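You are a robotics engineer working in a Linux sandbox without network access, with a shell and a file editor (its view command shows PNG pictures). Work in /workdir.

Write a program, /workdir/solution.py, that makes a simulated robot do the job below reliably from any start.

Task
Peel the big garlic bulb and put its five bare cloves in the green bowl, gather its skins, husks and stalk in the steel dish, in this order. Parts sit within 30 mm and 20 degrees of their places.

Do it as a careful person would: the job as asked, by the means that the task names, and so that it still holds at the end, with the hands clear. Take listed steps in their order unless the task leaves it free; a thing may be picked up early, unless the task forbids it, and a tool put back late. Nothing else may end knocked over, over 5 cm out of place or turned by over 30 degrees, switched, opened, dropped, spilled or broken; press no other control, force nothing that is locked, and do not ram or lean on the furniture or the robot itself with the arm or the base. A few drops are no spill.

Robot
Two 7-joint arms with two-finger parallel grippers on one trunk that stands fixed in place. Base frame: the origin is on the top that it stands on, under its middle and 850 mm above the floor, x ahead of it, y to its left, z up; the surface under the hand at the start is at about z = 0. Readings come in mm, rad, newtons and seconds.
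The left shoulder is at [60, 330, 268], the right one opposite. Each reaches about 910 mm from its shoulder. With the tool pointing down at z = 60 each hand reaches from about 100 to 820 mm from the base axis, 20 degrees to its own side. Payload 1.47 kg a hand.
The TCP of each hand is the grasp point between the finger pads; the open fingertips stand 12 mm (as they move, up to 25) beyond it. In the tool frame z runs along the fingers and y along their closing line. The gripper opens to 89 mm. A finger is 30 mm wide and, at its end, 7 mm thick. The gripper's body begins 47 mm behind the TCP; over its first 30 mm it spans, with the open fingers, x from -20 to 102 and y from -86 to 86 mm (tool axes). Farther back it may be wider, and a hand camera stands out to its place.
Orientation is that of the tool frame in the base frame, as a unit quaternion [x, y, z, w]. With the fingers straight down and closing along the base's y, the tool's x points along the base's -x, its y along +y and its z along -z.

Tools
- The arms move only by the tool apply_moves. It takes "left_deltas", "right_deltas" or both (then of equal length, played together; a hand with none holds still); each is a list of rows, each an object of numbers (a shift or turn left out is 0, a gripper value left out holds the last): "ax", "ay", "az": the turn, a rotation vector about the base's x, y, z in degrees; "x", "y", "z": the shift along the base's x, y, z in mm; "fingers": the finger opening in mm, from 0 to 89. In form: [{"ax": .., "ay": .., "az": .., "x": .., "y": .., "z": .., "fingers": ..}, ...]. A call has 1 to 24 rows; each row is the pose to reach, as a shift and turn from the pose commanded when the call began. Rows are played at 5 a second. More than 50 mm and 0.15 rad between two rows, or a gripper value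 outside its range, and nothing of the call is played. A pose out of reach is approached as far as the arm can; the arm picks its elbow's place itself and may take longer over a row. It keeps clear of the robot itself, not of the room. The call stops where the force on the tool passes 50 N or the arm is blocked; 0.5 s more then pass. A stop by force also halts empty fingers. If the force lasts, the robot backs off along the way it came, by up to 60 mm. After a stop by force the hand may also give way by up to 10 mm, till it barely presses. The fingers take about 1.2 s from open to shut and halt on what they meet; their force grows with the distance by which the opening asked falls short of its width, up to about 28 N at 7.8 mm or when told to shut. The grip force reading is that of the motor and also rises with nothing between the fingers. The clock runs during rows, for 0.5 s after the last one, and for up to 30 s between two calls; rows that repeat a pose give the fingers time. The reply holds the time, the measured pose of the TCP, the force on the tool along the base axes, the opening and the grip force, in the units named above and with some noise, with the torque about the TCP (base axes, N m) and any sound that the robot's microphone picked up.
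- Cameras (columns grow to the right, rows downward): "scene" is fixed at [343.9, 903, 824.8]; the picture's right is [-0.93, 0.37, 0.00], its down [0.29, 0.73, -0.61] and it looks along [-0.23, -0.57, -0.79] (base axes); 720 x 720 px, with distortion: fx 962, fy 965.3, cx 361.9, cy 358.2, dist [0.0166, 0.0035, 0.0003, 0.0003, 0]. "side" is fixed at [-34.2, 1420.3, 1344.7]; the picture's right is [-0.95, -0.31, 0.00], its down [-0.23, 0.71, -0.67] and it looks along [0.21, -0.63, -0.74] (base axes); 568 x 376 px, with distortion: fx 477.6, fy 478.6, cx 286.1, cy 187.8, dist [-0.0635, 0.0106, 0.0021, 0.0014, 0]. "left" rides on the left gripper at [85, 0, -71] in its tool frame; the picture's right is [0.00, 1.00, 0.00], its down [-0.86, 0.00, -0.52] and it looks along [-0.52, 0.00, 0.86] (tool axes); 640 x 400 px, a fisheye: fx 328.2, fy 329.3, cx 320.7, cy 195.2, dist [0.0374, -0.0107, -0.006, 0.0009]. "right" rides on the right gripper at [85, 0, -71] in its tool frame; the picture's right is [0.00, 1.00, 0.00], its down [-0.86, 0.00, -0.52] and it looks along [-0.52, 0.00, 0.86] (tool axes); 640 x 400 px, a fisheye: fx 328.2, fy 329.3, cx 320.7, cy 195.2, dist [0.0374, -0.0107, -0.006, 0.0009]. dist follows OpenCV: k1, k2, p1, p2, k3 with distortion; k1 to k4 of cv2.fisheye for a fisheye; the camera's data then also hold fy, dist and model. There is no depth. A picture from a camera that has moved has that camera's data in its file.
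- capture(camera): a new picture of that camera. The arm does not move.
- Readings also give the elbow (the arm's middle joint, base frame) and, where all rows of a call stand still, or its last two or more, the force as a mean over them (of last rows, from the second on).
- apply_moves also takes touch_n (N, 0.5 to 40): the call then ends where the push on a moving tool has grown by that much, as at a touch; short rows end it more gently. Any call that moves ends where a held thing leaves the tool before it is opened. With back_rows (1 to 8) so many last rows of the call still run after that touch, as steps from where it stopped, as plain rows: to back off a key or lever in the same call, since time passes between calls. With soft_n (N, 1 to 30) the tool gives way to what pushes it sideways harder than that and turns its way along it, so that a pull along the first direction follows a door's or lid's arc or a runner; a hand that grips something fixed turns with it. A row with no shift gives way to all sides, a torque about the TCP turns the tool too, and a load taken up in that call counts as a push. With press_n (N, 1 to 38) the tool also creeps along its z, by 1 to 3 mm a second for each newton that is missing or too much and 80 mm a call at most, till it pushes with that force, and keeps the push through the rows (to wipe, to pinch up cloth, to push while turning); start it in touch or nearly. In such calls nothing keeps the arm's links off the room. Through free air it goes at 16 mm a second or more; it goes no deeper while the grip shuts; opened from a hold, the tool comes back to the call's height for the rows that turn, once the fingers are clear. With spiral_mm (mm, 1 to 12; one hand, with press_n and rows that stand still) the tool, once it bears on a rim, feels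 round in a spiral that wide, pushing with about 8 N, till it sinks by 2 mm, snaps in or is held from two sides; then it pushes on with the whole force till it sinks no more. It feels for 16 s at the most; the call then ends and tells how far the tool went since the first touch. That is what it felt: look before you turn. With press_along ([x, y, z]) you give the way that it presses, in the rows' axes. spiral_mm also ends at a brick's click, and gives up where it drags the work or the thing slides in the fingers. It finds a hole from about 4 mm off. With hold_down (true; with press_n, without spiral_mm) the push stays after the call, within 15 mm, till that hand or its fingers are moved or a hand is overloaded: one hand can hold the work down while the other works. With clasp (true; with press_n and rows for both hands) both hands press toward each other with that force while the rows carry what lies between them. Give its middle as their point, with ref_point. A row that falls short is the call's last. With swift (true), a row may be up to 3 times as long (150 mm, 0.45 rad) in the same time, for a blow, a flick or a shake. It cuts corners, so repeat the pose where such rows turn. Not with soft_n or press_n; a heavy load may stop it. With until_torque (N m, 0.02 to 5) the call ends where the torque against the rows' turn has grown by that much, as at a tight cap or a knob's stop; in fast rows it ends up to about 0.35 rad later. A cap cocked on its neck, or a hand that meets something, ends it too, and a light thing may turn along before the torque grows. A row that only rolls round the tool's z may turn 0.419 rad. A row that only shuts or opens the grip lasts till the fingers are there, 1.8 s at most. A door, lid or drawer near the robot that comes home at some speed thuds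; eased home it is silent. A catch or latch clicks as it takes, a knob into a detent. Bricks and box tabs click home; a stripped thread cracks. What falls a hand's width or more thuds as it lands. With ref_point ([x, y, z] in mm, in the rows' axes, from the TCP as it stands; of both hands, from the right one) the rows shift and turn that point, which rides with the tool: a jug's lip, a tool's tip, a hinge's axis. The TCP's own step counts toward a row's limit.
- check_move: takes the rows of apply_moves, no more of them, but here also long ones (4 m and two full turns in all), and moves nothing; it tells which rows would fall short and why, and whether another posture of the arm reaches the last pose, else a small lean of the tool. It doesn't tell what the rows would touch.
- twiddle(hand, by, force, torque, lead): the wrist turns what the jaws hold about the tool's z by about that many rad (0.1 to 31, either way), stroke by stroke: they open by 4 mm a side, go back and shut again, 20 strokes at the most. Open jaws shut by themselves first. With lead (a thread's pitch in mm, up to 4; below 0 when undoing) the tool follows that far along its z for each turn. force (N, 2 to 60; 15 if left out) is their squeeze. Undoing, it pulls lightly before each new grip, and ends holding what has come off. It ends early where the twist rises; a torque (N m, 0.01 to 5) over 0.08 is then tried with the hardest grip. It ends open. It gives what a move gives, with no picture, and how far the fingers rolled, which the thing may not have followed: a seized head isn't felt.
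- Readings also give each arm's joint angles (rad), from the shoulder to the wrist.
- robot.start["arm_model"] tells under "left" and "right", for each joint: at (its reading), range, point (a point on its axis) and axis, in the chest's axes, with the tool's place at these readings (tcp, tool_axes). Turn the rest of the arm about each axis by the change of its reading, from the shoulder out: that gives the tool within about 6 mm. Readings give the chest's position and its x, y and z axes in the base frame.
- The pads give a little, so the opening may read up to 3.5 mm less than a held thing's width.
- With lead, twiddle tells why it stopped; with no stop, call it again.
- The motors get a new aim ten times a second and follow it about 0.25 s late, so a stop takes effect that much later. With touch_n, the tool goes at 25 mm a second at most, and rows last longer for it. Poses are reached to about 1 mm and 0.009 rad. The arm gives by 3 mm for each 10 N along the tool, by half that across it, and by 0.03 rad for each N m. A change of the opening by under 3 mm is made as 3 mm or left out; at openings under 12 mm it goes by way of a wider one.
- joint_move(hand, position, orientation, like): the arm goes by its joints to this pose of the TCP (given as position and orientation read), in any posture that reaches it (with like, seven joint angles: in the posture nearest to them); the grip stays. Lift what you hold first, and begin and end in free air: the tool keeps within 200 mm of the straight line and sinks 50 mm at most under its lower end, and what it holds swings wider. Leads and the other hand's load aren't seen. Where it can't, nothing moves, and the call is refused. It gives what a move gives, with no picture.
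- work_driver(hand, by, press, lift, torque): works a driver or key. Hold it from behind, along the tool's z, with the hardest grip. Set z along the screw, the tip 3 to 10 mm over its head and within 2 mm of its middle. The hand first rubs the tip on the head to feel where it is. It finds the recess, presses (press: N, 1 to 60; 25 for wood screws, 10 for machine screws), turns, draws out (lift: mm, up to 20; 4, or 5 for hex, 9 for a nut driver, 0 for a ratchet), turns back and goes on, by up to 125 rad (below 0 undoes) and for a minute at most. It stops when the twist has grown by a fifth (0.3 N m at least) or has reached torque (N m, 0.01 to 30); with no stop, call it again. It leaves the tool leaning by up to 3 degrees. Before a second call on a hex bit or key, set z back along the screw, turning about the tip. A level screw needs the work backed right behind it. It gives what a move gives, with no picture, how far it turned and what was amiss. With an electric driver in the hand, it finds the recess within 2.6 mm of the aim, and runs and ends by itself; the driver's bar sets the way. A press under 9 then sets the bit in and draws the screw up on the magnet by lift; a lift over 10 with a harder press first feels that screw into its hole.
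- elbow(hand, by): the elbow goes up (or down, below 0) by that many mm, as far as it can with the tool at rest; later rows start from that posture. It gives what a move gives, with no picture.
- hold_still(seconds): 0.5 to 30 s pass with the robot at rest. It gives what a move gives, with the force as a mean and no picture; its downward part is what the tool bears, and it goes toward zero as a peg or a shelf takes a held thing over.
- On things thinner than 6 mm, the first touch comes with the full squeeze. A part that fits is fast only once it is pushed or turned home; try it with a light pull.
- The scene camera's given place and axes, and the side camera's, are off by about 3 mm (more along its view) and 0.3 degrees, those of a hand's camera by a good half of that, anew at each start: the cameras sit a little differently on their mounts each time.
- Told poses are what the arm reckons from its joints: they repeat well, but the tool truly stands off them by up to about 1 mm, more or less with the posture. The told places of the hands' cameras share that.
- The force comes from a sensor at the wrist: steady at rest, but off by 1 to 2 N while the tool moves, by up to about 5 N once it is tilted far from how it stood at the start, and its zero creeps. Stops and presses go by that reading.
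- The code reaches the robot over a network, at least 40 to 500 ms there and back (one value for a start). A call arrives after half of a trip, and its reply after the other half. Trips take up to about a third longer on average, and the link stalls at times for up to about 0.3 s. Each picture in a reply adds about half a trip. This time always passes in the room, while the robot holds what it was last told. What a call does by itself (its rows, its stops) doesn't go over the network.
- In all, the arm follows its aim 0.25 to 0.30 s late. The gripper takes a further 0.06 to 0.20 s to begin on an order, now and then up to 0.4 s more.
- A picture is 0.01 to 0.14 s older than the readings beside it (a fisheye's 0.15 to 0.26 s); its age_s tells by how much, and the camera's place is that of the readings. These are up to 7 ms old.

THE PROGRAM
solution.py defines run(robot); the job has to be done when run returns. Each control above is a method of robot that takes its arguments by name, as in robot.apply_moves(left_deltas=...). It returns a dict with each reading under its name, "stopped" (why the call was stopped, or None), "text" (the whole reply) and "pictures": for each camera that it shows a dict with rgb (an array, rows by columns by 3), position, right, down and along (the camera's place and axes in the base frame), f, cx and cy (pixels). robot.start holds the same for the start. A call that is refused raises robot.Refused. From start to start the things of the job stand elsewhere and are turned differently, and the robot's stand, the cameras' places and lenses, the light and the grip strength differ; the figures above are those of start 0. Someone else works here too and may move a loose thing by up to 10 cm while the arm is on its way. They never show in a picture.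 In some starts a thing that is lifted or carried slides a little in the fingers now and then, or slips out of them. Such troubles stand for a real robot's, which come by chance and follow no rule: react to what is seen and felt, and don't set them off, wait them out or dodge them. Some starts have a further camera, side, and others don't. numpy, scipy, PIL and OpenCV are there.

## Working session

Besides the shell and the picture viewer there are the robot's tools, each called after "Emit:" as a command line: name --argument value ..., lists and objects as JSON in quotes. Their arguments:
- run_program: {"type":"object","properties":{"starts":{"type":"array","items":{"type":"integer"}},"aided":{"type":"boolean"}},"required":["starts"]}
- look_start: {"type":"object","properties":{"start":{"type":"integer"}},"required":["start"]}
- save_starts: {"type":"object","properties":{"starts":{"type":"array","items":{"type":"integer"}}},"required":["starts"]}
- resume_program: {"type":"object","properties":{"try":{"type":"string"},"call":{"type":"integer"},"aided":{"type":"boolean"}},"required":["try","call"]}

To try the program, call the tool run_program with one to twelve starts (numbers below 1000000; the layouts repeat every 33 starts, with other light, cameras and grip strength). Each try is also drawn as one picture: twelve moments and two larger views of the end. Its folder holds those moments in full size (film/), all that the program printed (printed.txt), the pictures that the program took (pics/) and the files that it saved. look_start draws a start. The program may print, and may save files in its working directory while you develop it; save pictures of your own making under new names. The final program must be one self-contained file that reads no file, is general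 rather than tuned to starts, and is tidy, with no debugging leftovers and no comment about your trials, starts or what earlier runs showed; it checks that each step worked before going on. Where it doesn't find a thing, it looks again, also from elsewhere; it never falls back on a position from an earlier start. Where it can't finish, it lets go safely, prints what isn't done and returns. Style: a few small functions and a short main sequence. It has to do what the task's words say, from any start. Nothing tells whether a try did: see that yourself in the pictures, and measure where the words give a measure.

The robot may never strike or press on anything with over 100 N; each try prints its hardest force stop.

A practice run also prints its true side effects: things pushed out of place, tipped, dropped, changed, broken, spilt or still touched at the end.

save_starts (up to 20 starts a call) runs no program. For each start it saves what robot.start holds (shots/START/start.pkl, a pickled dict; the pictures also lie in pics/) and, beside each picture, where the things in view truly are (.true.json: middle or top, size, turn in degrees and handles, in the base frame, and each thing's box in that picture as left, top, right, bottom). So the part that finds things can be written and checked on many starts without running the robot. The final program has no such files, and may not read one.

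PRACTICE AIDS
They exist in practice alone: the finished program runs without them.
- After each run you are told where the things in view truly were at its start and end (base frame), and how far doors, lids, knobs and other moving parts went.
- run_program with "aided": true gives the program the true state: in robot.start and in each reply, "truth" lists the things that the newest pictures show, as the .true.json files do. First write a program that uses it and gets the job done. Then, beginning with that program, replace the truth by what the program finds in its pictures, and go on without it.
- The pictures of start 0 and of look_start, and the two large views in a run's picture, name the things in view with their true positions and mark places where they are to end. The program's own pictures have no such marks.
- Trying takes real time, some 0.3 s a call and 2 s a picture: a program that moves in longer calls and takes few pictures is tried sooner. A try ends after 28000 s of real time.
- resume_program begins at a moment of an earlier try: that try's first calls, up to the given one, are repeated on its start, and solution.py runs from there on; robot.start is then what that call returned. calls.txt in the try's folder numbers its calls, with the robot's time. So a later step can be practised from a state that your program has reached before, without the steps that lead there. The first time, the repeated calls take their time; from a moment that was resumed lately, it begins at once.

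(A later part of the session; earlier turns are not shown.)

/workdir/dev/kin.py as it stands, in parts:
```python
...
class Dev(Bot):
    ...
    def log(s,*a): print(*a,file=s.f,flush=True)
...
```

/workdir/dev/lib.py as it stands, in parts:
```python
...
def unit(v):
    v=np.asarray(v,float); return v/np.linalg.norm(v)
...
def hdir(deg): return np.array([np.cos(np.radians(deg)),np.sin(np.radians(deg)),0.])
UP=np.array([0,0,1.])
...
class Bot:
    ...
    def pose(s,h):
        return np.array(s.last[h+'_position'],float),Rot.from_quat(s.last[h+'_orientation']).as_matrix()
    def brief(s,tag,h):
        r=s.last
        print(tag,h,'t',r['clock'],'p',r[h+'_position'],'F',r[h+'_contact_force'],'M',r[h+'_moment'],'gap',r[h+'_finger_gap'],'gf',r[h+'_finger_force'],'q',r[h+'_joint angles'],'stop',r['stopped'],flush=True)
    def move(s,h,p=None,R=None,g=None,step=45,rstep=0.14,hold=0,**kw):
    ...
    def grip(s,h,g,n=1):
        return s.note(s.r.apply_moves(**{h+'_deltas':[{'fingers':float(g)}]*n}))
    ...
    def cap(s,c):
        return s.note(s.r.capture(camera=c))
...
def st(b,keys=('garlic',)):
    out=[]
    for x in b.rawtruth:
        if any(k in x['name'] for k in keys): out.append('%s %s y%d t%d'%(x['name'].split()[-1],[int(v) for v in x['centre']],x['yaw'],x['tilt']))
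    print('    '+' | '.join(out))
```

```bash
cd /workdir; D=$(ls -d runs/* | tail -1); cat $D/log.txt; python3 dev/mont.py $(ls $D/pics/*.png | grep -v 000_ | tail -11 | sed -n '1,3p;5p;10,11p') -z 0.7
```

```text
down r t 22.8 p [238.3, -49.6, 62.5] e [0.6, 0.0, -0.2] F [0.9, 0.8, -1.4] M [-0.01, 0.14, 0.07] gap 27.5 gf 0.0 [0.719, -0.187, 0.204, 2.855, 1.351, 0.44, 1.038]  
    hu 240,-25,38 y-78 t0 | hu 246,-8,38 y-78 t0 | hu 233,6,38 y-78 t0 | hu 212,-2,38 y-78 t0 | hu 218,-27,38 y-78 t0 | sk 233,-27,32 y-78 t0 | sk 226,4,32 y-78 t0 | st 230,-11,52 y-78 t0
grip r t 24.8 p [238.6, -49.6, 63.0] e [0.9, 0.0, 0.3] F [1.9, 1.0, -0.2] M [0.05, 0.11, 0.03] gap 19.5 gf 28.0   
    hu 239,-25,38 y-78 t0 | hu 245,-8,38 y-78 t0 | hu 233,6,38 y-78 t0 | hu 212,-2,38 y-78 t0 | hu 217,-27,38 y-78 t0 | sk 232,-27,31 y-78 t0 | sk 226,4,32 y-78 t0 | st 229,-11,52 y-78 t0
out r t 26.7 p [238.6, -50.9, 63.8] e [0.5, 0.7, 0.5] F [1.8, 3.4, -0.3] M [0.07, 0.14, 0.03] gap 19.5 gf 27.8   
    l t 26.7 p [227.1, -1.9, 99.2] e [-0.4, -0.8, 0.0] F [-1.1, -2.1, 0.2] M [-0.13, 0.04, -0.04] gap 9.7 gf 28.3   
    sk 232,-28,32 y-78 t0 | sk 226,3,32 y-78 t0 | st 229,-12,52 y-78 t0
out r t 28.7 p [239.1, -52.1, 64.5] e [0.6, 1.4, 0.6] F [0.9, 4.7, -0.5] M [0.07, 0.15, 0.03] gap 19.5 gf 28.0   
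    l t 28.7 p [227.6, -2.7, 99.8] e [0.1, -1.6, 0.6] F [-0.2, -3.4, 0.0] M [-0.2, -0.02, -0.01] gap 9.7 gf 27.5   
    sk 233,-29,33 y-78 t0 | sk 227,2,32 y-78 t1 | st 230,-13,53 y-78 t1
out r t 30.6 p [239.0, -53.7, 65.3] e [0.0, 1.8, 0.8] F [1.2, 6.5, -0.3] M [0.09, 0.19, 0.04] gap 19.5 gf 28.0   
    l t 30.6 p [227.6, -3.8, 100.5] e [0.1, -2.7, 1.3] F [-0.1, -5.2, 0.3] M [-0.27, 0.01, -0.03] gap 9.7 gf 28.2   
    sk 233,-31,33 y-78 t0 | sk 227,0,33 y-79 t1 | st 230,-15,53 y-79 t1
out r t 32.5 p [239.6, -54.9, 66.1] e [0.2, 2.6, 1.0] F [0.5, 7.5, -0.8] M [0.08, 0.17, 0.02] gap 19.5 gf 28.0   
    l t 32.5 p [227.8, -4.5, 101.1] e [0.3, -3.4, 1.9] F [0.1, -5.9, -0.1] M [-0.36, -0.05, 0.01] gap 9.7 gf 27.9   
    sk 233,-32,34 y-78 t0 | sk 227,-1,33 y-79 t2 | st 230,-16,54 y-79 t2
out r t 34.5 p [240.4, -60.2, 65.7] e [0.6, -0.8, 0.0] F [0.6, 0.8, -1.4] M [-0.01, 0.11, 0.04] gap 19.5 gf 27.8   ['pop']
    l t 34.5 p [227.6, -0.6, 99.2] e [0.1, 0.5, 0.0] F [0.1, 0.1, 0.7] M [0.04, -0.1, 0.04] gap 9.7 gf 27.9   ['pop']
    sk 234,-37,34 y-78 t1 | sk 227,3,32 y-78 t2 | st 230,-12,52 y-78 t2
out r t 36.4 p [240.1, -61.8, 66.5] e [-0.1, -0.4, 0.2] F [0.8, 0.7, -2.7] M [0.0, 0.13, 0.05] gap 19.5 gf 28.1   
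    l t 36.4 p [227.3, -0.9, 99.3] e [-0.2, 0.2, 0.1] F [-0.4, 0.2, 0.5] M [-0.06, -0.06, 0.02] gap 9.7 gf 28.1   
    sk 234,-39,34 y-78 t1 | sk 227,3,32 y-78 t2 | st 230,-12,52 y-78 t2
out r t 38.4 p [241.2, -63.9, 67.2] e [0.6, -0.6, 0.3] F [0.7, 0.8, -1.7] M [0.0, 0.13, 0.06] gap 19.5 gf 28.0   
    l t 38.4 p [227.3, -0.9, 99.2] e [-0.2, 0.2, 0.0] F [-0.2, -0.4, 0.9] M [0.01, 0.0, 0.01] gap 9.7 gf 28.3   
    sk 235,-41,35 y-78 t1 | sk 227,2,32 y-78 t2 | st 230,-12,52 y-78 t2
out r t 40.3 p [241.0, -65.2, 67.4] e [-0.0, 0.1, -0.1] F [1.0, 0.6, -1.8] M [0.04, 0.15, 0.07] gap 19.5 gf 27.6   
    l t 40.3 p [227.3, -0.9, 99.2] e [-0.2, 0.2, 0.0] F [0.1, -0.2, 0.9] M [0.0, 0.03, -0.02] gap 9.7 gf 27.5   
    sk 235,-42,35 y-78 t1 | sk 227,2,32 y-78 t2 | st 230,-12,52 y-78 t2
```

View /workdir/out/m.png

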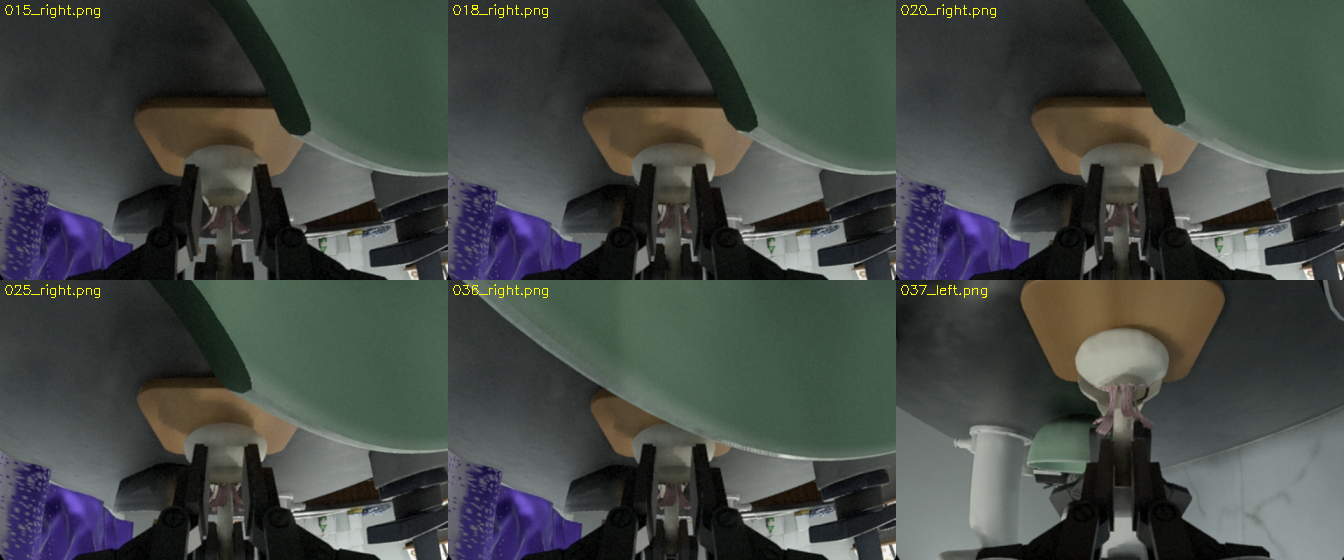

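```bash
cd /workdir; cat runs/009_start9/calls.txt | tr '\n' ';'; cat > dev/e7.py <<'E'
def run(robot):
    b=Dev(robot)
    p,R=b.pose('right')
    b.move('right',p+[0,-10,40],R,step=10); b.brief('up','right'); b.cap('right'); b.st()
    b.move('right',p+[110,10,40],R,step=20); b.brief('up','right'); b.cap('right'); b.cap('scene'); b.st()
    b.move('right',p+[110,10,-11],R,step=10); b.brief('dn','right'); b.cap('right'); b.st()
    b.grip('right',40); b.brief('open','right'); b.cap('right'); b.st()
    b.move('right',p+[110,-10,50],R,g=89,step=10); b.brief('up','right'); b.cap('right'); b.st()
    b.move('right',p+[110,50,70],R,g=89,step=20); b.brief('up','right'); b.cap('right'); b.st()
    b.move('right',p+[0,-10,15],R,g=89,step=20); b.brief('up','right'); b.cap('right'); b.st()
E
cat dev/lib.py dev/kin.py dev/e7.py > solution.py
```

```text
1 6.3 s joint_move;2 8.6 s apply_moves;3 10.4 s apply_moves;4 10.7 s capture;5 12.3 s apply_moves;6 12.6 s capture;7 18.2 s joint_move;8 19.9 s apply_moves;9 20.9 s apply_moves;10 22.8 s apply_moves;11 23.1 s capture;12 24.8 s apply_moves;13 25.0 s capture;14 26.7 s apply_moves;15 26.9 s capture;16 28.7 s apply_moves;17 28.9 s capture;18 30.6 s apply_moves;19 30.8 s capture;20 32.5 s apply_moves;21 32.8 s capture;22 34.5 s apply_moves;23 34.7 s capture;24 36.4 s apply_moves;25 36.6 s capture;26 38.4 s apply_moves;27 38.6 s capture;28 40.3 s apply_moves;29 40.5 s capture;30 40.9 s capture;
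```

Emit:
resume_program --try "runs/009_start9" --call 29 --aided true

```text
start 9: the program ran to its end; ended at 57 s after 15 calls; force stops 0; side effects: big garlic is still touched; picture: runs/010_start9/film.png
truly, at the start (base frame, mm): bowl middle [217.0, -211.0, 34.0], turned -115.0 degrees; steel dish middle [254.0, 211.0, 30.0], turned 60.0 degrees; purple garlic husk middle [239.0, -25.0, 38.0], turned -78.0 degrees; purple garlic husk middle [245.0, -8.0, 38.0], turned -78.0 degrees; purple garlic husk middle [233.0, 6.0, 38.0], turned -78.0 degrees; purple garlic husk middle [212.0, -2.0, 38.0], turned -78.0 degrees; purple garlic husk middle [217.0, -27.0, 38.0], turned -78.0 degrees; big garlic skin middle [232.0, -27.0, 32.0], turned -78.0 degrees; big garlic skin middle [226.0, 4.0, 32.0], turned -78.0 degrees; big garlic stalk middle [229.0, -11.0, 52.0], turned -78.0 degrees; little garlic board middle [229.0, -11.0, 4.0], turned -78.0 degrees
truly, at the end (base frame, mm): bowl middle [217.0, -211.0, 34.0], turned -115.0 degrees; big garlic clove middle [245.0, -10.0, 26.0], turned -78.0 degrees; big garlic clove middle [233.0, 3.0, 26.0], turned -78.0 degrees; big garlic clove middle [214.0, -4.0, 26.0], turned -78.0 degrees; big garlic clove middle [219.0, -27.0, 27.0], turned -78.0 degrees; steel dish middle [254.0, 211.0, 30.0], turned 60.0 degrees; purple garlic husk middle [358.0, -48.0, 26.0], turned -80.0 degrees; purple garlic husk middle [246.0, -9.0, 38.0], turned -79.0 degrees; purple garlic husk middle [233.0, 4.0, 38.0], turned -78.0 degrees; purple garlic husk middle [213.0, -3.0, 38.0], turned -78.0 degrees; purple garlic husk middle [204.0, -67.0, 8.0], turned -13.0 degrees; big garlic skin middle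 [350.0, -48.0, 20.0], turned -80.0 degrees; big garlic skin middle [227.0, 3.0, 32.0], turned -78.0 degrees; big garlic stalk middle [230.0, -12.0, 52.0], turned -78.0 degrees; little garlic board middle [229.0, -11.0, 4.0], turned -78.0 degrees
```

```bash
cd /workdir; D=$(ls -d runs/* | tail -1); cat $D/log.txt; python3 dev/mont.py $(ls $D/pics/*right.png | grep -v 000_ | tail -6) -z 0.9
```

```text
up r t 42.4 p [241.2, -76.1, 107.4] e [0.2, -1.1, 0.3] F [0.6, 0.8, -1.7] M [0.02, 0.11, 0.04] gap 19.5 gf 28.0   ['pop']
    cl 245,-10,26 y-78 t2 | cl 219,-27,27 y-78 t2 | hu 242,-54,80 y-78 t17 | hu 246,-9,38 y-79 t2 | hu 233,4,38 y-78 t2 | hu 213,-3,38 y-78 t2 | hu 218,-49,30 y-60 t26 | sk 236,-57,74 y-78 t17 | sk 227,3,32 y-78 t2 | st 230,-12,52 y-78 t2
up r t 44.8 p [352.2, -56.1, 107.3] e [1.2, -1.1, 0.2] F [0.9, 1.1, -1.4] M [-0.06, 0.14, 0.06] gap 19.5 gf 28.2   
    cl 245,-10,26 y-78 t2 | cl 214,-4,26 y-78 t2 | cl 219,-27,27 y-78 t2 | hu 352,-34,80 y-78 t17 | hu 246,-9,38 y-79 t2 | hu 233,4,38 y-78 t2 | hu 213,-3,38 y-78 t2 | hu 204,-67,8 y-13 t116 | sk 346,-37,75 y-78 t17 | sk 227,3,32 y-78 t2 | st 230,-12,52 y-78 t2
dn r t 47.5 p [352.1, -55.9, 58.3] e [1.1, -0.9, 2.2] F [0.9, 1.0, 1.4] M [0.05, 0.13, 0.07] gap 19.5 gf 28.5   
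    cl 245,-10,26 y-78 t2 | cl 214,-4,26 y-78 t2 | cl 219,-27,27 y-78 t2 | hu 353,-34,31 y-78 t17 | hu 246,-9,38 y-79 t2 | hu 233,4,38 y-78 t2 | hu 213,-3,38 y-78 t2 | hu 204,-67,8 y-13 t116 | sk 346,-37,25 y-78 t17 | sk 227,3,32 y-78 t2 | st 230,-12,52 y-78 t2
open r t 49.2 p [351.9, -55.7, 56.3] e [0.9, -0.7, 0.2] F [0.9, 0.8, -1.3] M [-0.01, 0.14, 0.07] gap 39.9 gf 0.1   
    cl 245,-10,26 y-78 t2 | cl 214,-4,26 y-78 t2 | cl 219,-27,27 y-78 t2 | hu 358,-48,26 y-80 t13 | hu 246,-9,38 y-79 t2 | hu 233,4,38 y-78 t2 | hu 213,-3,38 y-78 t2 | hu 204,-67,8 y-13 t116 | sk 350,-48,20 y-80 t13 | sk 227,3,32 y-78 t2 | st 230,-12,52 y-78 t2
up r t 51.8 p [351.1, -76.7, 117.3] e [0.1, -1.7, 0.2] F [0.6, 0.8, -1.3] M [-0.01, 0.1, 0.04] gap 88.8 gf 0.2   
    cl 245,-10,26 y-78 t2 | cl 214,-4,26 y-78 t2 | cl 219,-27,27 y-78 t2 | hu 358,-48,26 y-80 t13 | hu 246,-9,38 y-79 t2 | hu 233,4,38 y-78 t2 | hu 213,-3,38 y-78 t2 | hu 204,-67,8 y-13 t116 | sk 350,-48,20 y-80 t13 | sk 227,3,32 y-78 t2 | st 230,-12,52 y-78 t2
up r t 53.7 p [351.0, -15.0, 137.1] e [0.0, 0.0, 0.0] F [0.7, 0.9, -1.4] M [-0.02, 0.11, 0.05] gap 88.8 gf 0.0   
    cl 245,-10,26 y-78 t2 | cl 214,-4,26 y-78 t2 | cl 219,-27,27 y-78 t2 | hu 358,-48,26 y-80 t13 | hu 246,-9,38 y-79 t2 | hu 233,4,38 y-78 t2 | hu 213,-3,38 y-78 t2 | hu 204,-67,8 y-13 t116 | sk 350,-48,20 y-80 t13 | sk 227,3,32 y-78 t2 | st 230,-12,52 y-78 t2
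up r t 56.2 p [241.4, -76.3, 82.5] e [0.4, -1.3, 0.4] F [0.6, 0.9, -1.2] M [-0.04, 0.12, 0.05] gap 88.8 gf 0.1   
    cl 245,-10,26 y-78 t2 | cl 233,3,26 y-78 t2 | cl 214,-4,26 y-78 t2 | cl 219,-27,27 y-78 t2 | hu 358,-48,26 y-80 t13 | hu 246,-9,38 y-79 t2 | hu 233,4,38 y-78 t2 | hu 213,-3,38 y-78 t2 | hu 204,-67,8 y-13 t116 | sk 350,-48,20 y-80 t13 | sk 227,3,32 y-78 t2 | st 230,-12,52 y-78 t2
```

View /workdir/out/m.png

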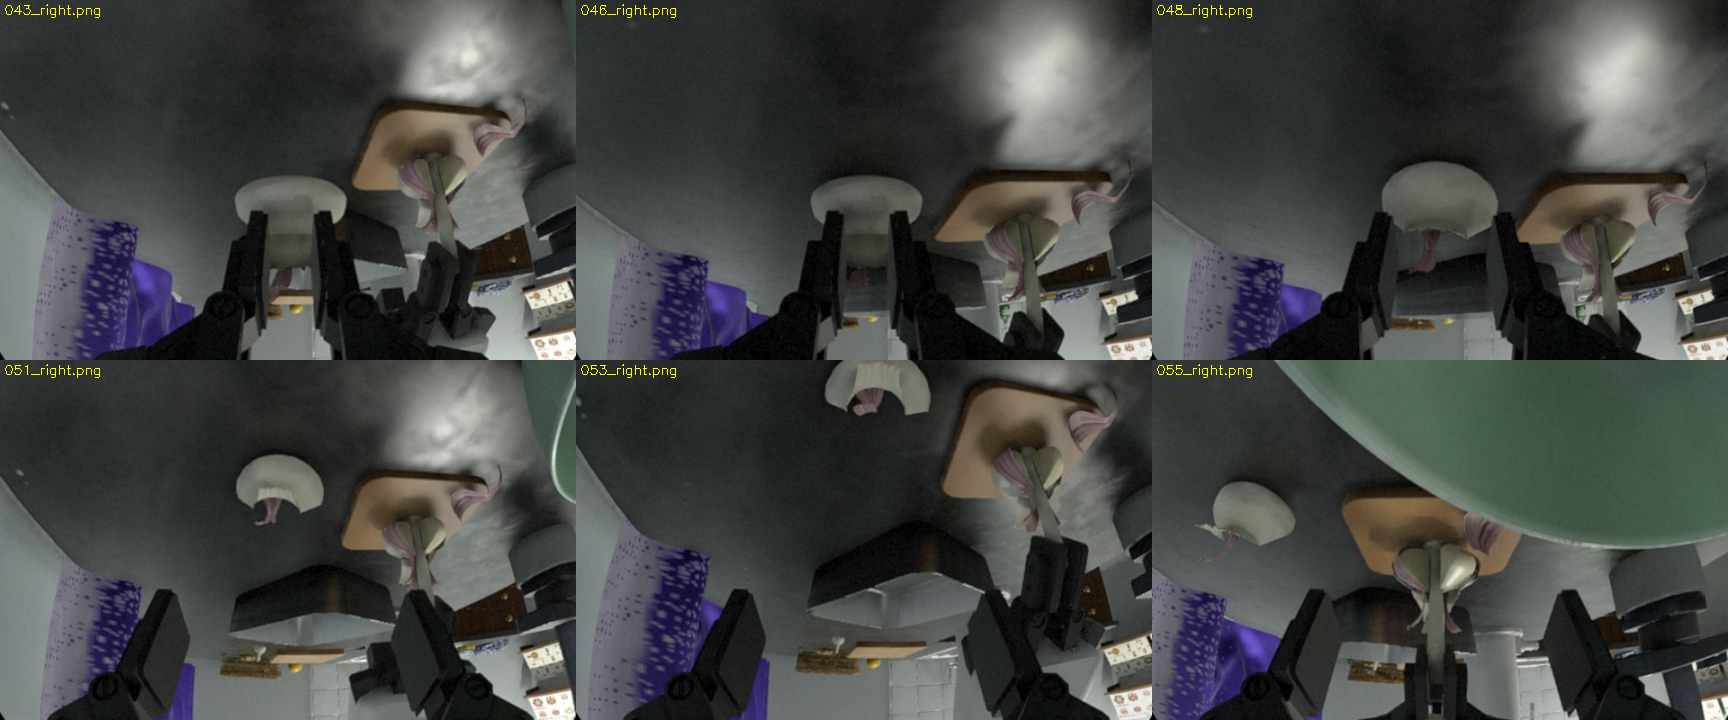

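```bash
cd /workdir; cat >> dev/kin.py <<'E'
def pulltest(b,h,d,n,step=1.5,keys=('garlic',),rot=None):
    o='left' if h=='right' else 'right'
    P,R=b.cmd[h]; F0={k:np.array(b.last[k+'_contact_force']) for k in(h,o)}; M0={k:np.array(b.last[k+'_moment']) for k in(h,o)}
    for i in range(n):
        if rot is None: r=b.move(h,P+unit(d)*step*(i+1),R,step=step,hold=2)
        else:
            Q=Rot.from_rotvec(unit(rot[1])*np.radians(step*(i+1))).as_matrix(); r=b.move(h,rot[0]+Q@(P-rot[0]),Q@R,step=5,hold=2)
        s=''
        for k in(h,o): s+=' %s F%s M%s g%s'%(k[0],np.round(r[k+'_contact_force']-F0[k],1).tolist(),np.round(r[k+'_moment']-M0[k],2).tolist(),r[k+'_finger_gap'])
        snd=[v for k,v in r.items() if 'sound' in k or 'heard' in k]
        b.log(round(step*(i+1),1),s,snd,r['stopped'] or '')
        if snd or r['stopped']: break
    b.cap(h); b.st(keys)
E
cat > dev/e8.py <<'E'
def run(robot):
    b=Dev(robot); a=-78; t=np.radians(25)
    pulltest(b,'right',hdir(a)*np.sin(t)+UP*np.cos(t),20)
    p,R=b.cmd['right']
    b.move('right',p+hdir(a)*25+[0,0,5],R,step=5); b.brief('out','right'); b.cap('right'); b.st()
E
cat dev/lib.py dev/kin.py dev/e8.py > solution.py
```

```text
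(no output)
```

Emit:
resume_program --try "runs/009_start9" --call 12 --aided true

```text
start 9: the program ran to its end; ended at 30 s after 5 calls; force stops 0; side effects: big garlic is still touched; big skin is still touched; picture: runs/011_start9/film.png
truly, at the start (base frame, mm): bowl middle [217.0, -211.0, 34.0], turned -115.0 degrees; steel dish middle [254.0, 211.0, 30.0], turned 60.0 degrees; purple garlic husk middle [239.0, -25.0, 38.0], turned -78.0 degrees; purple garlic husk middle [245.0, -8.0, 38.0], turned -78.0 degrees; purple garlic husk middle [233.0, 6.0, 38.0], turned -78.0 degrees; purple garlic husk middle [212.0, -2.0, 38.0], turned -78.0 degrees; purple garlic husk middle [217.0, -27.0, 38.0], turned -78.0 degrees; big garlic skin middle [232.0, -27.0, 32.0], turned -78.0 degrees; big garlic skin middle [226.0, 4.0, 32.0], turned -78.0 degrees; big garlic stalk middle [229.0, -11.0, 52.0], turned -78.0 degrees; little garlic board middle [229.0, -11.0, 4.0], turned -78.0 degrees
truly, at the end (base frame, mm): bowl middle [217.0, -211.0, 34.0], turned -115.0 degrees; big garlic clove middle [239.0, -24.0, 26.0], turned -78.0 degrees; big garlic clove middle [214.0, -2.0, 26.0], turned -78.0 degrees; steel dish middle [254.0, 211.0, 30.0], turned 60.0 degrees; purple garlic husk middle [244.0, -50.0, 43.0], turned -77.0 degrees; purple garlic husk middle [246.0, -9.0, 37.0], turned -83.0 degrees; purple garlic husk middle [233.0, 6.0, 38.0], turned -78.0 degrees; purple garlic husk middle [212.0, -1.0, 38.0], turned -78.0 degrees; purple garlic husk middle [217.0, -27.0, 40.0], turned -80.0 degrees; big garlic skin middle [237.0, -53.0, 38.0], turned -78.0 degrees; big garlic skin middle [226.0, 4.0, 32.0], turned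 -78.0 degrees; big garlic stalk middle [230.0, -11.0, 52.0], turned -78.0 degrees; little garlic board middle [229.0, -11.0, 4.0], turned -78.0 degrees
```

```bash
cd /workdir; D=$(ls -d runs/* | tail -1); cat $D/log.txt
```

```text
1.5  r F[0.6, 1.0, -1.9] M[-0.05, -0.03, -0.04] g19.5 l F[-0.9, -1.6, 0.1] M[-0.02, 0.12, -0.05] g9.7 [] 
3.0  r F[-0.5, 1.0, -2.1] M[-0.07, -0.04, -0.03] g19.5 l F[0.3, -1.7, 0.8] M[0.08, 0.12, -0.04] g9.7 ['pop, pop, pop'] 
    hu 239,-27,38 y-78 t2 | hu 245,-8,38 y-79 t1 | hu 233,5,38 y-78 t0 | hu 212,-2,38 y-78 t0 | hu 217,-27,38 y-78 t0 | sk 232,-28,33 y-78 t1 | sk 226,4,32 y-78 t0 | st 229,-12,52 y-78 t0
out r t 29.9 p [243.5, -75.5, 70.7] e [-0.6, -0.4, -0.0] F [0.9, 0.9, -1.4] M [-0.03, 0.15, 0.07] gap 19.5 gf 27.5   ['pop, snap']
    hu 244,-50,43 y-77 t2 | hu 246,-9,37 y-83 t0 | hu 233,6,38 y-78 t0 | hu 212,-1,38 y-78 t0 | hu 217,-27,40 y-80 t6 | sk 237,-53,38 y-78 t2 | sk 226,4,32 y-78 t0 | st 230,-11,52 y-78 t0
```

```bash
cd /workdir; python3 - <<'E'
s=open('dev/kin.py').read()
s=s.replace("def pulltest(b,h,d,n,step=1.5,keys=('garlic',),rot=None):","def pulltest(b,h,d,n,step=1.5,keys=('garlic',),rot=None,go_on=False):")
s=s.replace("        if snd or r['stopped']: break\n","        if go_on: b.cap(h); b.st(keys)\n        elif snd or r['stopped']: break\n")
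open('dev/kin.py','w').write(s)
E
cat > dev/e8.py <<'E'
def run(robot):
    b=Dev(robot); a=-78; t=np.radians(60)
    b.log(robot.start['text'])
    pulltest(b,'right',hdir(a)*np.sin(t)+UP*np.cos(t),14,step=1.5,go_on=True)
    p,R=b.cmd['right']
    b.move('right',p+hdir(a)*15+[0,0,10],R,step=5); b.brief('out','right'); b.cap('right'); b.st()
    b.move('right',p+hdir(a)*15+[60,0,10],R,step=15); b.brief('out','right'); b.cap('right'); b.st()
E
cat dev/lib.py dev/kin.py dev/e8.py > solution.py
```

```text
(no output)
```

Emit:
resume_program --try "runs/009_start9" --call 12 --aided true

```text
start 9: the program ran to its end; ended at 55 s after 33 calls; force stops 0; side effects: big garlic is still touched; big skin is still touched; picture: runs/012_start9/film.png
truly, at the start (base frame, mm): bowl middle [217.0, -211.0, 34.0], turned -115.0 degrees; steel dish middle [254.0, 211.0, 30.0], turned 60.0 degrees; purple garlic husk middle [239.0, -25.0, 38.0], turned -78.0 degrees; purple garlic husk middle [245.0, -8.0, 38.0], turned -78.0 degrees; purple garlic husk middle [233.0, 6.0, 38.0], turned -78.0 degrees; purple garlic husk middle [212.0, -2.0, 38.0], turned -78.0 degrees; purple garlic husk middle [217.0, -27.0, 38.0], turned -78.0 degrees; big garlic skin middle [232.0, -27.0, 32.0], turned -78.0 degrees; big garlic skin middle [226.0, 4.0, 32.0], turned -78.0 degrees; big garlic stalk middle [229.0, -11.0, 52.0], turned -78.0 degrees; little garlic board middle [229.0, -11.0, 4.0], turned -78.0 degrees
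truly, at the end (base frame, mm): bowl middle [217.0, -211.0, 34.0], turned -115.0 degrees; big garlic clove middle [245.0, -10.0, 26.0], turned -79.0 degrees; big garlic clove middle [214.0, -4.0, 26.0], turned -79.0 degrees; big garlic clove middle [219.0, -27.0, 27.0], turned -79.0 degrees; steel dish middle [254.0, 211.0, 30.0], turned 60.0 degrees; purple garlic husk middle [306.0, -59.0, 57.0], turned -78.0 degrees; purple garlic husk middle [246.0, -9.0, 39.0], turned -78.0 degrees; purple garlic husk middle [234.0, 4.0, 38.0], turned -79.0 degrees; purple garlic husk middle [213.0, -3.0, 38.0], turned -79.0 degrees; purple garlic husk middle [185.0, -62.0, 8.0], turned -54.0 degrees; big garlic skin middle [299.0, -61.0, 51.0], turned -78.0 degrees; big garlic skin middle [225.0, 8.0, 28.0], turned -76.0 degrees; big garlic stalk middle [230.0, -12.0, 52.0], turned -79.0 degrees; little garlic board middle [229.0, -11.0, 4.0], turned -78.0 degrees
```

```bash
cd /workdir; D=$(ls -d runs/* | tail -1); tail -32 $D/log.txt
```

```text
    hu 239,-26,38 y-78 t0 | hu 245,-9,38 y-78 t0 | hu 233,5,38 y-78 t0 | hu 212,-3,38 y-78 t0 | hu 217,-28,38 y-78 t0 | sk 232,-28,32 y-78 t0 | sk 226,3,32 y-78 t0 | st 229,-12,52 y-78 t0
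3.0  r F[-0.3, 2.7, -1.6] M[0.03, 0.02, -0.02] g19.5 l F[0.2, -3.2, -0.6] M[-0.2, 0.06, -0.06] g9.7 [] 
    hu 239,-27,39 y-78 t0 | hu 245,-10,39 y-78 t1 | hu 233,4,38 y-78 t1 | hu 212,-3,39 y-78 t1 | hu 217,-29,39 y-78 t1 | sk 232,-28,33 y-78 t0 | sk 226,2,32 y-78 t1 | st 229,-13,53 y-78 t1
4.5  r F[-0.9, 4.1, -1.6] M[0.03, 0.03, 0.0] g19.5 l F[0.7, -4.7, 0.0] M[-0.15, 0.04, -0.03] g9.7 [] 
    hu 240,-28,39 y-78 t0 | hu 246,-11,39 y-78 t1 | hu 233,3,39 y-78 t1 | hu 213,-4,39 y-78 t1 | hu 218,-30,39 y-78 t1 | sk 233,-29,33 y-78 t0 | sk 227,1,33 y-78 t1 | st 230,-14,53 y-78 t1
6.0  r F[-1.0, 4.6, -2.1] M[0.01, -0.01, -0.04] g19.5 l F[0.0, -5.2, 0.5] M[-0.2, -0.02, 0.02] g9.7 [] 
    hu 240,-29,40 y-78 t1 | hu 246,-12,40 y-78 t1 | hu 233,2,39 y-79 t1 | hu 213,-5,40 y-79 t1 | hu 218,-30,40 y-79 t1 | sk 233,-30,34 y-78 t0 | sk 227,0,33 y-79 t1 | st 230,-15,54 y-79 t1
7.5  r F[-1.2, 5.2, -2.7] M[0.0, 0.0, -0.04] g19.5 l F[1.1, -5.6, 0.8] M[-0.24, 0.05, -0.05] g9.7 [] 
    hu 240,-30,41 y-78 t1 | hu 246,-12,40 y-79 t2 | hu 234,1,40 y-79 t1 | hu 213,-6,40 y-79 t2 | hu 218,-31,41 y-79 t2 | sk 233,-31,35 y-78 t0 | sk 227,0,34 y-79 t2 | st 230,-15,54 y-79 t2
9.0  r F[-1.6, -0.8, -2.5] M[-0.1, 0.02, 0.05] g19.5 l F[1.3, 0.0, 1.2] M[0.15, 0.0, 0.01] g9.7 ['pop, pop, pop, pop'] 
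    hu 240,-33,41 y-78 t1 | hu 246,-10,39 y-83 t4 | hu 234,5,38 y-79 t2 | hu 213,-2,38 y-79 t2 | hu 218,-28,39 y-80 t2 | sk 233,-35,35 y-78 t1 | sk 226,8,28 y-77 t13 | st 230,-12,52 y-79 t2
10.5  r F[-1.0, 0.4, -2.6] M[-0.1, -0.01, 0.01] g19.5 l F[0.5, -0.9, 0.8] M[0.01, 0.01, 0.02] g9.7 [] 
    hu 240,-35,42 y-78 t2 | hu 246,-10,39 y-81 t3 | hu 233,4,38 y-79 t2 | hu 212,-3,38 y-79 t2 | hu 217,-28,40 y-80 t5 | sk 234,-36,36 y-78 t2 | sk 226,8,28 y-77 t13 | st 230,-12,52 y-79 t2
12.0  r F[-1.5, 0.1, -3.1] M[-0.1, -0.01, 0.02] g19.5 l F[1.2, -0.6, 1.0] M[-0.02, 0.02, -0.01] g9.7 [] 
    hu 241,-35,42 y-78 t2 | hu 246,-10,40 y-80 t4 | hu 234,4,38 y-79 t2 | hu 213,-3,38 y-79 t2 | hu 218,-28,41 y-80 t6 | sk 234,-37,36 y-78 t2 | sk 226,8,28 y-77 t13 | st 230,-12,52 y-79 t2
13.5  r F[-1.5, -0.3, -3.5] M[-0.09, -0.02, 0.01] g19.5 l F[1.1, -0.5, 1.9] M[-0.01, 0.0, 0.0] g9.7 [] 
    hu 242,-37,43 y-78 t2 | hu 246,-10,40 y-80 t5 | hu 234,4,38 y-79 t2 | hu 213,-3,38 y-79 t2 | hu 218,-28,41 y-81 t8 | sk 235,-39,37 y-78 t2 | sk 226,8,28 y-77 t13 | st 230,-12,53 y-79 t2
15.0  r F[-1.5, 0.0, -3.7] M[-0.13, -0.02, 0.03] g19.5 l F[1.1, -0.2, 2.3] M[-0.03, 0.0, 0.0] g9.7 [] 
    hu 242,-38,43 y-78 t3 | hu 246,-10,40 y-80 t6 | hu 234,4,38 y-79 t2 | hu 213,-3,38 y-79 t2 | hu 218,-28,42 y-81 t10 | sk 235,-40,37 y-78 t3 | sk 226,8,28 y-76 t14 | st 230,-12,53 y-79 t2
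16.5  r F[-1.6, -0.2, -3.3] M[-0.14, -0.02, 0.03] g19.5 l F[1.4, 0.0, 2.0] M[-0.01, 0.02, -0.01] g9.7 [] 
    hu 242,-40,45 y-78 t4 | hu 247,-9,40 y-78 t5 | hu 234,4,38 y-79 t2 | hu 213,-3,38 y-79 t2 | hu 218,-29,42 y-82 t13 | sk 235,-42,39 y-78 t4 | sk 226,8,28 y-76 t14 | st 230,-12,53 y-79 t2
18.0  r F[-1.8, -0.2, -3.1] M[-0.14, 0.01, 0.04] g19.5 l F[1.3, 0.1, 1.3] M[-0.03, -0.04, 0.03] g9.7 [] 
    hu 242,-41,45 y-78 t4 | hu 247,-9,40 y-77 t4 | hu 234,4,38 y-79 t2 | hu 213,-3,38 y-79 t2 | hu 218,-29,42 y-82 t14 | sk 236,-43,39 y-78 t4 | sk 226,8,28 y-76 t14 | st 230,-12,53 y-79 t2
19.5  r F[-1.6, -0.6, -2.8] M[-0.14, 0.02, 0.06] g19.5 l F[1.2, 0.5, 1.3] M[0.03, -0.02, 0.01] g9.7 [] 
    hu 243,-43,46 y-78 t5 | hu 247,-9,40 y-78 t3 | hu 234,5,38 y-79 t2 | hu 213,-2,38 y-79 t2 | hu 218,-28,42 y-81 t18 | sk 236,-45,40 y-78 t5 | sk 226,8,28 y-76 t13 | st 230,-12,52 y-79 t2
21.0  r F[-1.3, -0.4, -2.0] M[-0.14, -0.01, 0.04] g19.5 l F[0.9, 0.2, 0.9] M[0.03, 0.01, 0.0] g9.7 [] 
    hu 243,-44,47 y-78 t5 | hu 246,-9,39 y-78 t3 | hu 234,4,38 y-79 t2 | hu 213,-3,38 y-79 t2 | hu 218,-29,43 y-81 t20 | sk 236,-46,41 y-78 t5 | sk 225,8,28 y-76 t13 | st 230,-12,52 y-79 t2
    hu 243,-44,47 y-78 t5 | hu 246,-9,39 y-78 t3 | hu 234,4,38 y-79 t2 | hu 213,-3,38 y-79 t2 | hu 218,-29,43 y-81 t20 | sk 236,-46,41 y-78 t5 | sk 225,8,28 y-76 t13 | st 230,-12,52 y-79 t2
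out r t 52.6 p [245.0, -83.0, 84.2] e [-0.5, -1.1, 0.7] F [0.6, 0.8, -1.3] M [-0.02, 0.1, 0.03] gap 19.5 gf 27.4   
    hu 246,-59,57 y-78 t6 | hu 246,-9,39 y-78 t3 | hu 234,4,38 y-79 t2 | hu 213,-3,38 y-79 t2 | hu 185,-62,8 y-54 t116 | sk 239,-61,51 y-78 t6 | sk 225,8,28 y-76 t13 | st 230,-12,52 y-79 t2
out r t 54.5 p [306.4, -83.3, 83.9] e [0.9, -1.4, 0.4] F [0.9, 0.8, -1.5] M [-0.01, 0.15, 0.07] gap 19.5 gf 27.8   
    cl 245,-10,26 y-79 t2 | cl 219,-27,27 y-79 t2 | hu 306,-59,57 y-78 t6 | hu 246,-9,39 y-78 t2 | hu 234,4,38 y-79 t2 | hu 213,-3,38 y-79 t2 | hu 185,-62,8 y-54 t116 | sk 299,-61,51 y-78 t6 | sk 225,8,28 y-76 t13 | st 230,-12,52 y-79 t2
```

```bash
cd /workdir; cat > dev/e8.py <<'E'
def run(robot):
    b=Dev(robot); a=-78; G=np.array([229.5,-11,0.])
    pulltest(b,'right',None,9,step=2,go_on=True,rot=(G+hdir(a)*18+UP*10,hdir(a+90)))
    p,R=b.cmd['right']
    b.move('right',p+hdir(a)*15+[0,0,3],R,step=5); b.brief('out','right'); b.cap('right'); b.st()
E
cat dev/lib.py dev/kin.py dev/e8.py > solution.py
```

```text
(no output)
```

Emit:
resume_program --try "runs/009_start9" --call 12 --aided true

```text
start 9: the program ran to its end; ended at 43 s after 21 calls; force stops 0; side effects: green bowl is still touched; big garlic is still touched; big skin is still touched; picture: runs/013_start9/film.png
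truly, at the start (base frame, mm): bowl middle [217.0, -211.0, 34.0], turned -115.0 degrees; steel dish middle [254.0, 211.0, 30.0], turned 60.0 degrees; purple garlic husk middle [239.0, -25.0, 38.0], turned -78.0 degrees; purple garlic husk middle [245.0, -8.0, 38.0], turned -78.0 degrees; purple garlic husk middle [233.0, 6.0, 38.0], turned -78.0 degrees; purple garlic husk middle [212.0, -2.0, 38.0], turned -78.0 degrees; purple garlic husk middle [217.0, -27.0, 38.0], turned -78.0 degrees; big garlic skin middle [232.0, -27.0, 32.0], turned -78.0 degrees; big garlic skin middle [226.0, 4.0, 32.0], turned -78.0 degrees; big garlic stalk middle [229.0, -11.0, 52.0], turned -78.0 degrees; little garlic board middle [229.0, -11.0, 4.0], turned -78.0 degrees
truly, at the end (base frame, mm): bowl middle [220.0, -221.0, 43.0], turned -119.0 degrees; big garlic clove middle [242.0, -46.0, 28.0], turned -78.0 degrees; big garlic clove middle [244.0, -8.0, 26.0], turned -78.0 degrees; big garlic clove middle [231.0, 8.0, 22.0], turned -75.0 degrees; big garlic clove middle [214.0, -2.0, 26.0], turned -78.0 degrees; steel dish middle [254.0, 211.0, 30.0], turned 60.0 degrees; purple garlic husk middle [243.0, -49.0, 39.0], turned -78.0 degrees; purple garlic husk middle [246.0, -8.0, 39.0], turned -79.0 degrees; purple garlic husk middle [230.0, 13.0, 33.0], turned -75.0 degrees; purple garlic husk middle [212.0, -1.0, 38.0], turned -78.0 degrees; purple garlic husk middle [217.0, -27.0, 40.0], turned -81.0 degrees; big garlic skin middle [236.0, -49.0, 33.0], turned -78.0 degrees; big garlic skin middle [224.0, 10.0, 28.0], turned -74.0 degrees; big garlic stalk middle [230.0, -11.0, 52.0], turned -78.0 degrees; little garlic board middle [229.0, -11.0, 4.0], turned -78.0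 degrees
```

```bash
cd /workdir; D=$(ls -d runs/* | tail -1); tail -32 $D/log.txt
```

```text
2  r F[-1.0, 1.8, 1.3] M[-0.05, -0.03, 0.01] g19.5 l F[0.5, -1.7, 0.0] M[0.04, 0.05, -0.02] g9.7 [] 
    hu 239,-26,38 y-78 t0 | hu 245,-8,38 y-78 t0 | hu 233,5,38 y-78 t0 | hu 212,-2,38 y-78 t0 | hu 217,-27,38 y-78 t0 | sk 232,-27,31 y-78 t1 | sk 226,4,32 y-78 t0 | st 229,-12,52 y-78 t0
4  r F[-0.2, 0.0, -1.1] M[-0.08, -0.04, -0.01] g19.5 l F[0.0, -1.0, 0.8] M[0.02, 0.11, -0.03] g9.7 ['pop'] 
    hu 239,-28,37 y-78 t2 | hu 245,-8,38 y-78 t1 | hu 233,6,38 y-78 t0 | hu 212,-2,38 y-78 t0 | hu 217,-27,38 y-78 t0 | sk 232,-29,31 y-78 t2 | sk 226,4,32 y-78 t0 | st 229,-11,52 y-78 t0
6  r F[-1.1, 0.5, -1.1] M[-0.13, -0.03, 0.03] g19.5 l F[0.4, -0.3, 0.5] M[0.03, 0.07, -0.02] g9.7 [] 
    hu 239,-29,37 y-78 t4 | hu 245,-8,38 y-78 t0 | hu 233,6,38 y-78 t0 | hu 212,-2,38 y-78 t0 | hu 217,-27,38 y-78 t0 | sk 232,-30,31 y-78 t5 | sk 226,4,32 y-78 t0 | st 229,-11,52 y-78 t0
8  r F[-0.8, -0.1, -1.7] M[-0.02, 0.0, -0.01] g19.5 l F[0.6, -0.5, 0.4] M[0.08, 0.07, -0.02] g9.7 [] 
    hu 239,-30,36 y-78 t6 | hu 245,-8,38 y-78 t0 | hu 233,6,38 y-78 t0 | hu 212,-2,38 y-78 t0 | hu 217,-27,38 y-78 t0 | sk 232,-30,30 y-78 t6 | sk 226,4,32 y-78 t0 | st 229,-11,52 y-78 t0
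10  r F[-1.0, 0.2, -1.8] M[-0.04, 0.0, -0.01] g19.5 l F[0.5, -0.5, 0.5] M[0.06, 0.05, -0.01] g9.7 [] 
    hu 239,-31,36 y-78 t8 | hu 245,-8,38 y-78 t0 | hu 233,6,38 y-78 t0 | hu 212,-2,38 y-78 t0 | hu 217,-27,38 y-78 t0 | sk 232,-31,30 y-78 t8 | sk 226,4,32 y-78 t0 | st 229,-11,52 y-78 t0
12  r F[-1.0, 0.2, -1.5] M[-0.1, 0.02, 0.04] g19.5 l F[0.9, 0.2, 0.4] M[-0.05, 0.04, -0.03] g9.7 [] 
    hu 240,-31,36 y-78 t10 | hu 246,-8,38 y-78 t0 | hu 233,6,38 y-78 t0 | hu 212,-2,38 y-78 t0 | hu 218,-27,38 y-78 t0 | sk 233,-31,30 y-78 t10 | sk 226,4,32 y-78 t0 | st 230,-11,52 y-78 t0
14  r F[-1.1, 0.1, -1.6] M[0.0, 0.0, 0.04] g19.5 l F[0.9, -0.2, 0.6] M[0.03, 0.1, -0.05] g9.7 ['pop'] 
    hu 240,-32,36 y-78 t11 | hu 246,-8,38 y-79 t2 | hu 233,6,38 y-78 t0 | hu 212,-2,38 y-78 t0 | hu 217,-27,38 y-78 t0 | sk 233,-33,30 y-78 t11 | sk 226,4,32 y-78 t0 | st 229,-11,52 y-78 t0
16  r F[-1.1, 0.1, -1.7] M[-0.01, 0.0, 0.05] g19.5 l F[0.8, -0.5, 1.2] M[0.03, 0.04, 0.01] g9.7 ['pop, pop'] 
    hu 240,-34,36 y-78 t13 | hu 246,-8,39 y-79 t0 | hu 230,12,33 y-76 t17 | hu 212,-2,38 y-78 t0 | hu 217,-27,38 y-78 t0 | sk 233,-33,30 y-78 t13 | sk 224,9,28 y-75 t17 | st 229,-11,52 y-78 t0
18  r F[-1.3, 1.0, -1.6] M[-0.09, -0.04, 0.02] g19.5 l F[0.7, -1.2, 1.4] M[0.01, 0.06, -0.01] g9.7 [] 
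    hu 240,-34,35 y-78 t14 | hu 246,-8,39 y-80 t0 | hu 230,12,33 y-76 t16 | hu 212,-2,38 y-78 t0 | hu 217,-27,38 y-78 t0 | sk 233,-34,30 y-79 t14 | sk 224,9,28 y-75 t17 | st 229,-11,52 y-78 t0
    hu 240,-34,35 y-78 t14 | hu 246,-8,39 y-80 t0 | hu 230,12,33 y-76 t16 | hu 212,-2,38 y-78 t0 | hu 217,-27,38 y-78 t0 | sk 233,-34,30 y-79 t14 | sk 224,9,28 y-75 t17 | st 229,-11,52 y-78 t0
out r t 42.4 p [244.6, -79.9, 57.0] e [-0.3, -0.8, 0.2] F [0.3, 1.5, -1.7] M [0.06, 0.1, 0.03] gap 19.5 gf 27.1   ['pop']
    hu 243,-49,39 y-78 t13 | hu 246,-8,39 y-79 t1 | hu 230,13,33 y-75 t16 | hu 212,-1,38 y-78 t0 | hu 217,-27,40 y-81 t6 | sk 236,-49,33 y-78 t13 | sk 224,10,28 y-74 t16 | st 230,-11,52 y-78 t0
```

```bash
cd /workdir; cat >> dev/kin.py <<'E'
def ptest(b,h,path,a,F0=None):
    """path: list of (p,R); logs force in radial/tangential/up axes"""
    o='left' if h=='right' else 'right'
    B=np.array([hdir(a),hdir(a+90),UP])
    for p,R in path:
        r=b.move(h,p,R,step=5,hold=2)
        s=''
        for k in(h,o): s+=' %s F%s M%s'%(k[0],np.round(B@(r[k+'_contact_force']-np.array(F0[k][0])),1).tolist(),np.round(B@(r[k+'_moment']-np.array(F0[k][1])),2).tolist())
        snd=[v for k,v in r.items() if 'sound' in k or 'heard' in k]
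        b.log(s,r[h+'_finger_gap'],snd or '',r['stopped'] or '')
        if snd or r['stopped']: break
F9={'right':([0.75,0.85,-1.4],[-0.01,0.13,0.06]),'left':([-0.2,0.3,0.2],[-0.02,-0.02,0.01])}
E
cat > dev/e8.py <<'E'
def run(robot):
    b=Dev(robot); a=-78; G=np.array([229.5,-11,0.]); P,R=b.cmd['right']
    c=G+hdir(a)*22+UP*62
    path=[]
    for i in range(1,14):
        Q=Rot.from_rotvec(hdir(a+90)*np.radians(-1.0*i)).as_matrix(); path.append((c+Q@(P-c)+hdir(a)*1.0*i,Q@R))
    ptest(b,'right',path,a,F9)
    p,R=b.cmd['right']
    b.move('right',p+hdir(a)*12,R,step=3); b.brief('out','right'); b.cap('right'); b.st()
E
cat dev/lib.py dev/kin.py dev/e8.py > solution.py
```

```text
(no output)
```

Emit:
resume_program --try "runs/009_start9" --call 12 --aided true

```text
start 9: the program ran to its end; ended at 32 s after 6 calls; force stops 0; side effects: big garlic is still touched; big skin is still touched; picture: runs/014_start9/film.png
truly, at the start (base frame, mm): bowl middle [217.0, -211.0, 34.0], turned -115.0 degrees; steel dish middle [254.0, 211.0, 30.0], turned 60.0 degrees; purple garlic husk middle [239.0, -25.0, 38.0], turned -78.0 degrees; purple garlic husk middle [245.0, -8.0, 38.0], turned -78.0 degrees; purple garlic husk middle [233.0, 6.0, 38.0], turned -78.0 degrees; purple garlic husk middle [212.0, -2.0, 38.0], turned -78.0 degrees; purple garlic husk middle [217.0, -27.0, 38.0], turned -78.0 degrees; big garlic skin middle [232.0, -27.0, 32.0], turned -78.0 degrees; big garlic skin middle [226.0, 4.0, 32.0], turned -78.0 degrees; big garlic stalk middle [229.0, -11.0, 52.0], turned -78.0 degrees; little garlic board middle [229.0, -11.0, 4.0], turned -78.0 degrees
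truly, at the end (base frame, mm): bowl middle [217.0, -211.0, 34.0], turned -115.0 degrees; big garlic clove middle [244.0, -8.0, 26.0], turned -78.0 degrees; steel dish middle [254.0, 211.0, 30.0], turned 60.0 degrees; purple garlic husk middle [242.0, -42.0, 37.0], turned -78.0 degrees; purple garlic husk middle [246.0, -8.0, 38.0], turned -78.0 degrees; purple garlic husk middle [233.0, 6.0, 38.0], turned -78.0 degrees; purple garlic husk middle [212.0, -2.0, 38.0], turned -78.0 degrees; purple garlic husk middle [218.0, -27.0, 38.0], turned -78.0 degrees; big garlic skin middle [236.0, -43.0, 30.0], turned -78.0 degrees; big garlic skin middle [226.0, 4.0, 32.0], turned -78.0 degrees; big garlic stalk middle [230.0, -11.0, 52.0], turned -78.0 degrees; little garlic board middle [229.0, -11.0, 4.0], turned -78.0 degrees
```

```bash
cd /workdir; D=$(ls -d runs/* | tail -1); tail -32 $D/log.txt
```

```text
 r F[-2.3, 0.6, 1.7] M[0.03, 0.14, -0.03] l F[2.1, -0.8, -0.3] M[-0.07, -0.09, -0.05] 19.5  
 r F[-3.0, 0.8, 1.5] M[0.04, 0.1, -0.04] l F[3.3, -0.8, -0.3] M[-0.05, -0.16, -0.02] 19.5  
 r F[-4.0, 0.6, 2.4] M[-0.0, 0.09, -0.02] l F[3.8, -0.2, -0.3] M[-0.06, -0.18, -0.03] 19.5  
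 r F[0.1, 0.2, 0.3] M[0.02, -0.06, -0.04] l F[0.4, 0.5, 0.3] M[-0.07, 0.05, -0.06] 19.5 ['pop'] 
out r t 32.0 p [241.8, -65.3, 64.0] e [-0.1, -0.4, -0.2] F [0.8, 0.6, -1.5] M [0.0, 0.14, 0.04] gap 19.5 gf 28.4   
    hu 242,-42,37 y-78 t0 | hu 246,-8,38 y-78 t0 | hu 233,6,38 y-78 t0 | hu 212,-2,38 y-78 t0 | hu 218,-27,38 y-78 t0 | sk 236,-43,30 y-78 t0 | sk 226,4,32 y-78 t0 | st 230,-11,52 y-78 t0
```

```bash
cd /workdir; cat > dev/e8.py <<'E'
def run(robot):
    b=Dev(robot); a=-78; G=np.array([229.5,-11,0.]); P,R=b.cmd['right']
    path=[(P+unit(hdir(a)*0.6+UP)*0.5*i,R) for i in range(1,20)]
    ptest(b,'right',path,a,F9); b.cap('right'); b.st()
    p,R=b.cmd['right']
    b.move('right',p+hdir(a)*12-UP*1,R,step=2); b.brief('out','right'); b.cap('right'); b.st()
    b.move('right',p+hdir(a)*24-UP*1,R,step=3); b.brief('out','right'); b.cap('right'); b.st()
    b.move('right',p+hdir(a)*24+[80,0,10],R,step=15); b.brief('out','right'); b.cap('right'); b.st()
E
cat dev/lib.py dev/kin.py dev/e8.py > solution.py
```

```text
(no output)
```

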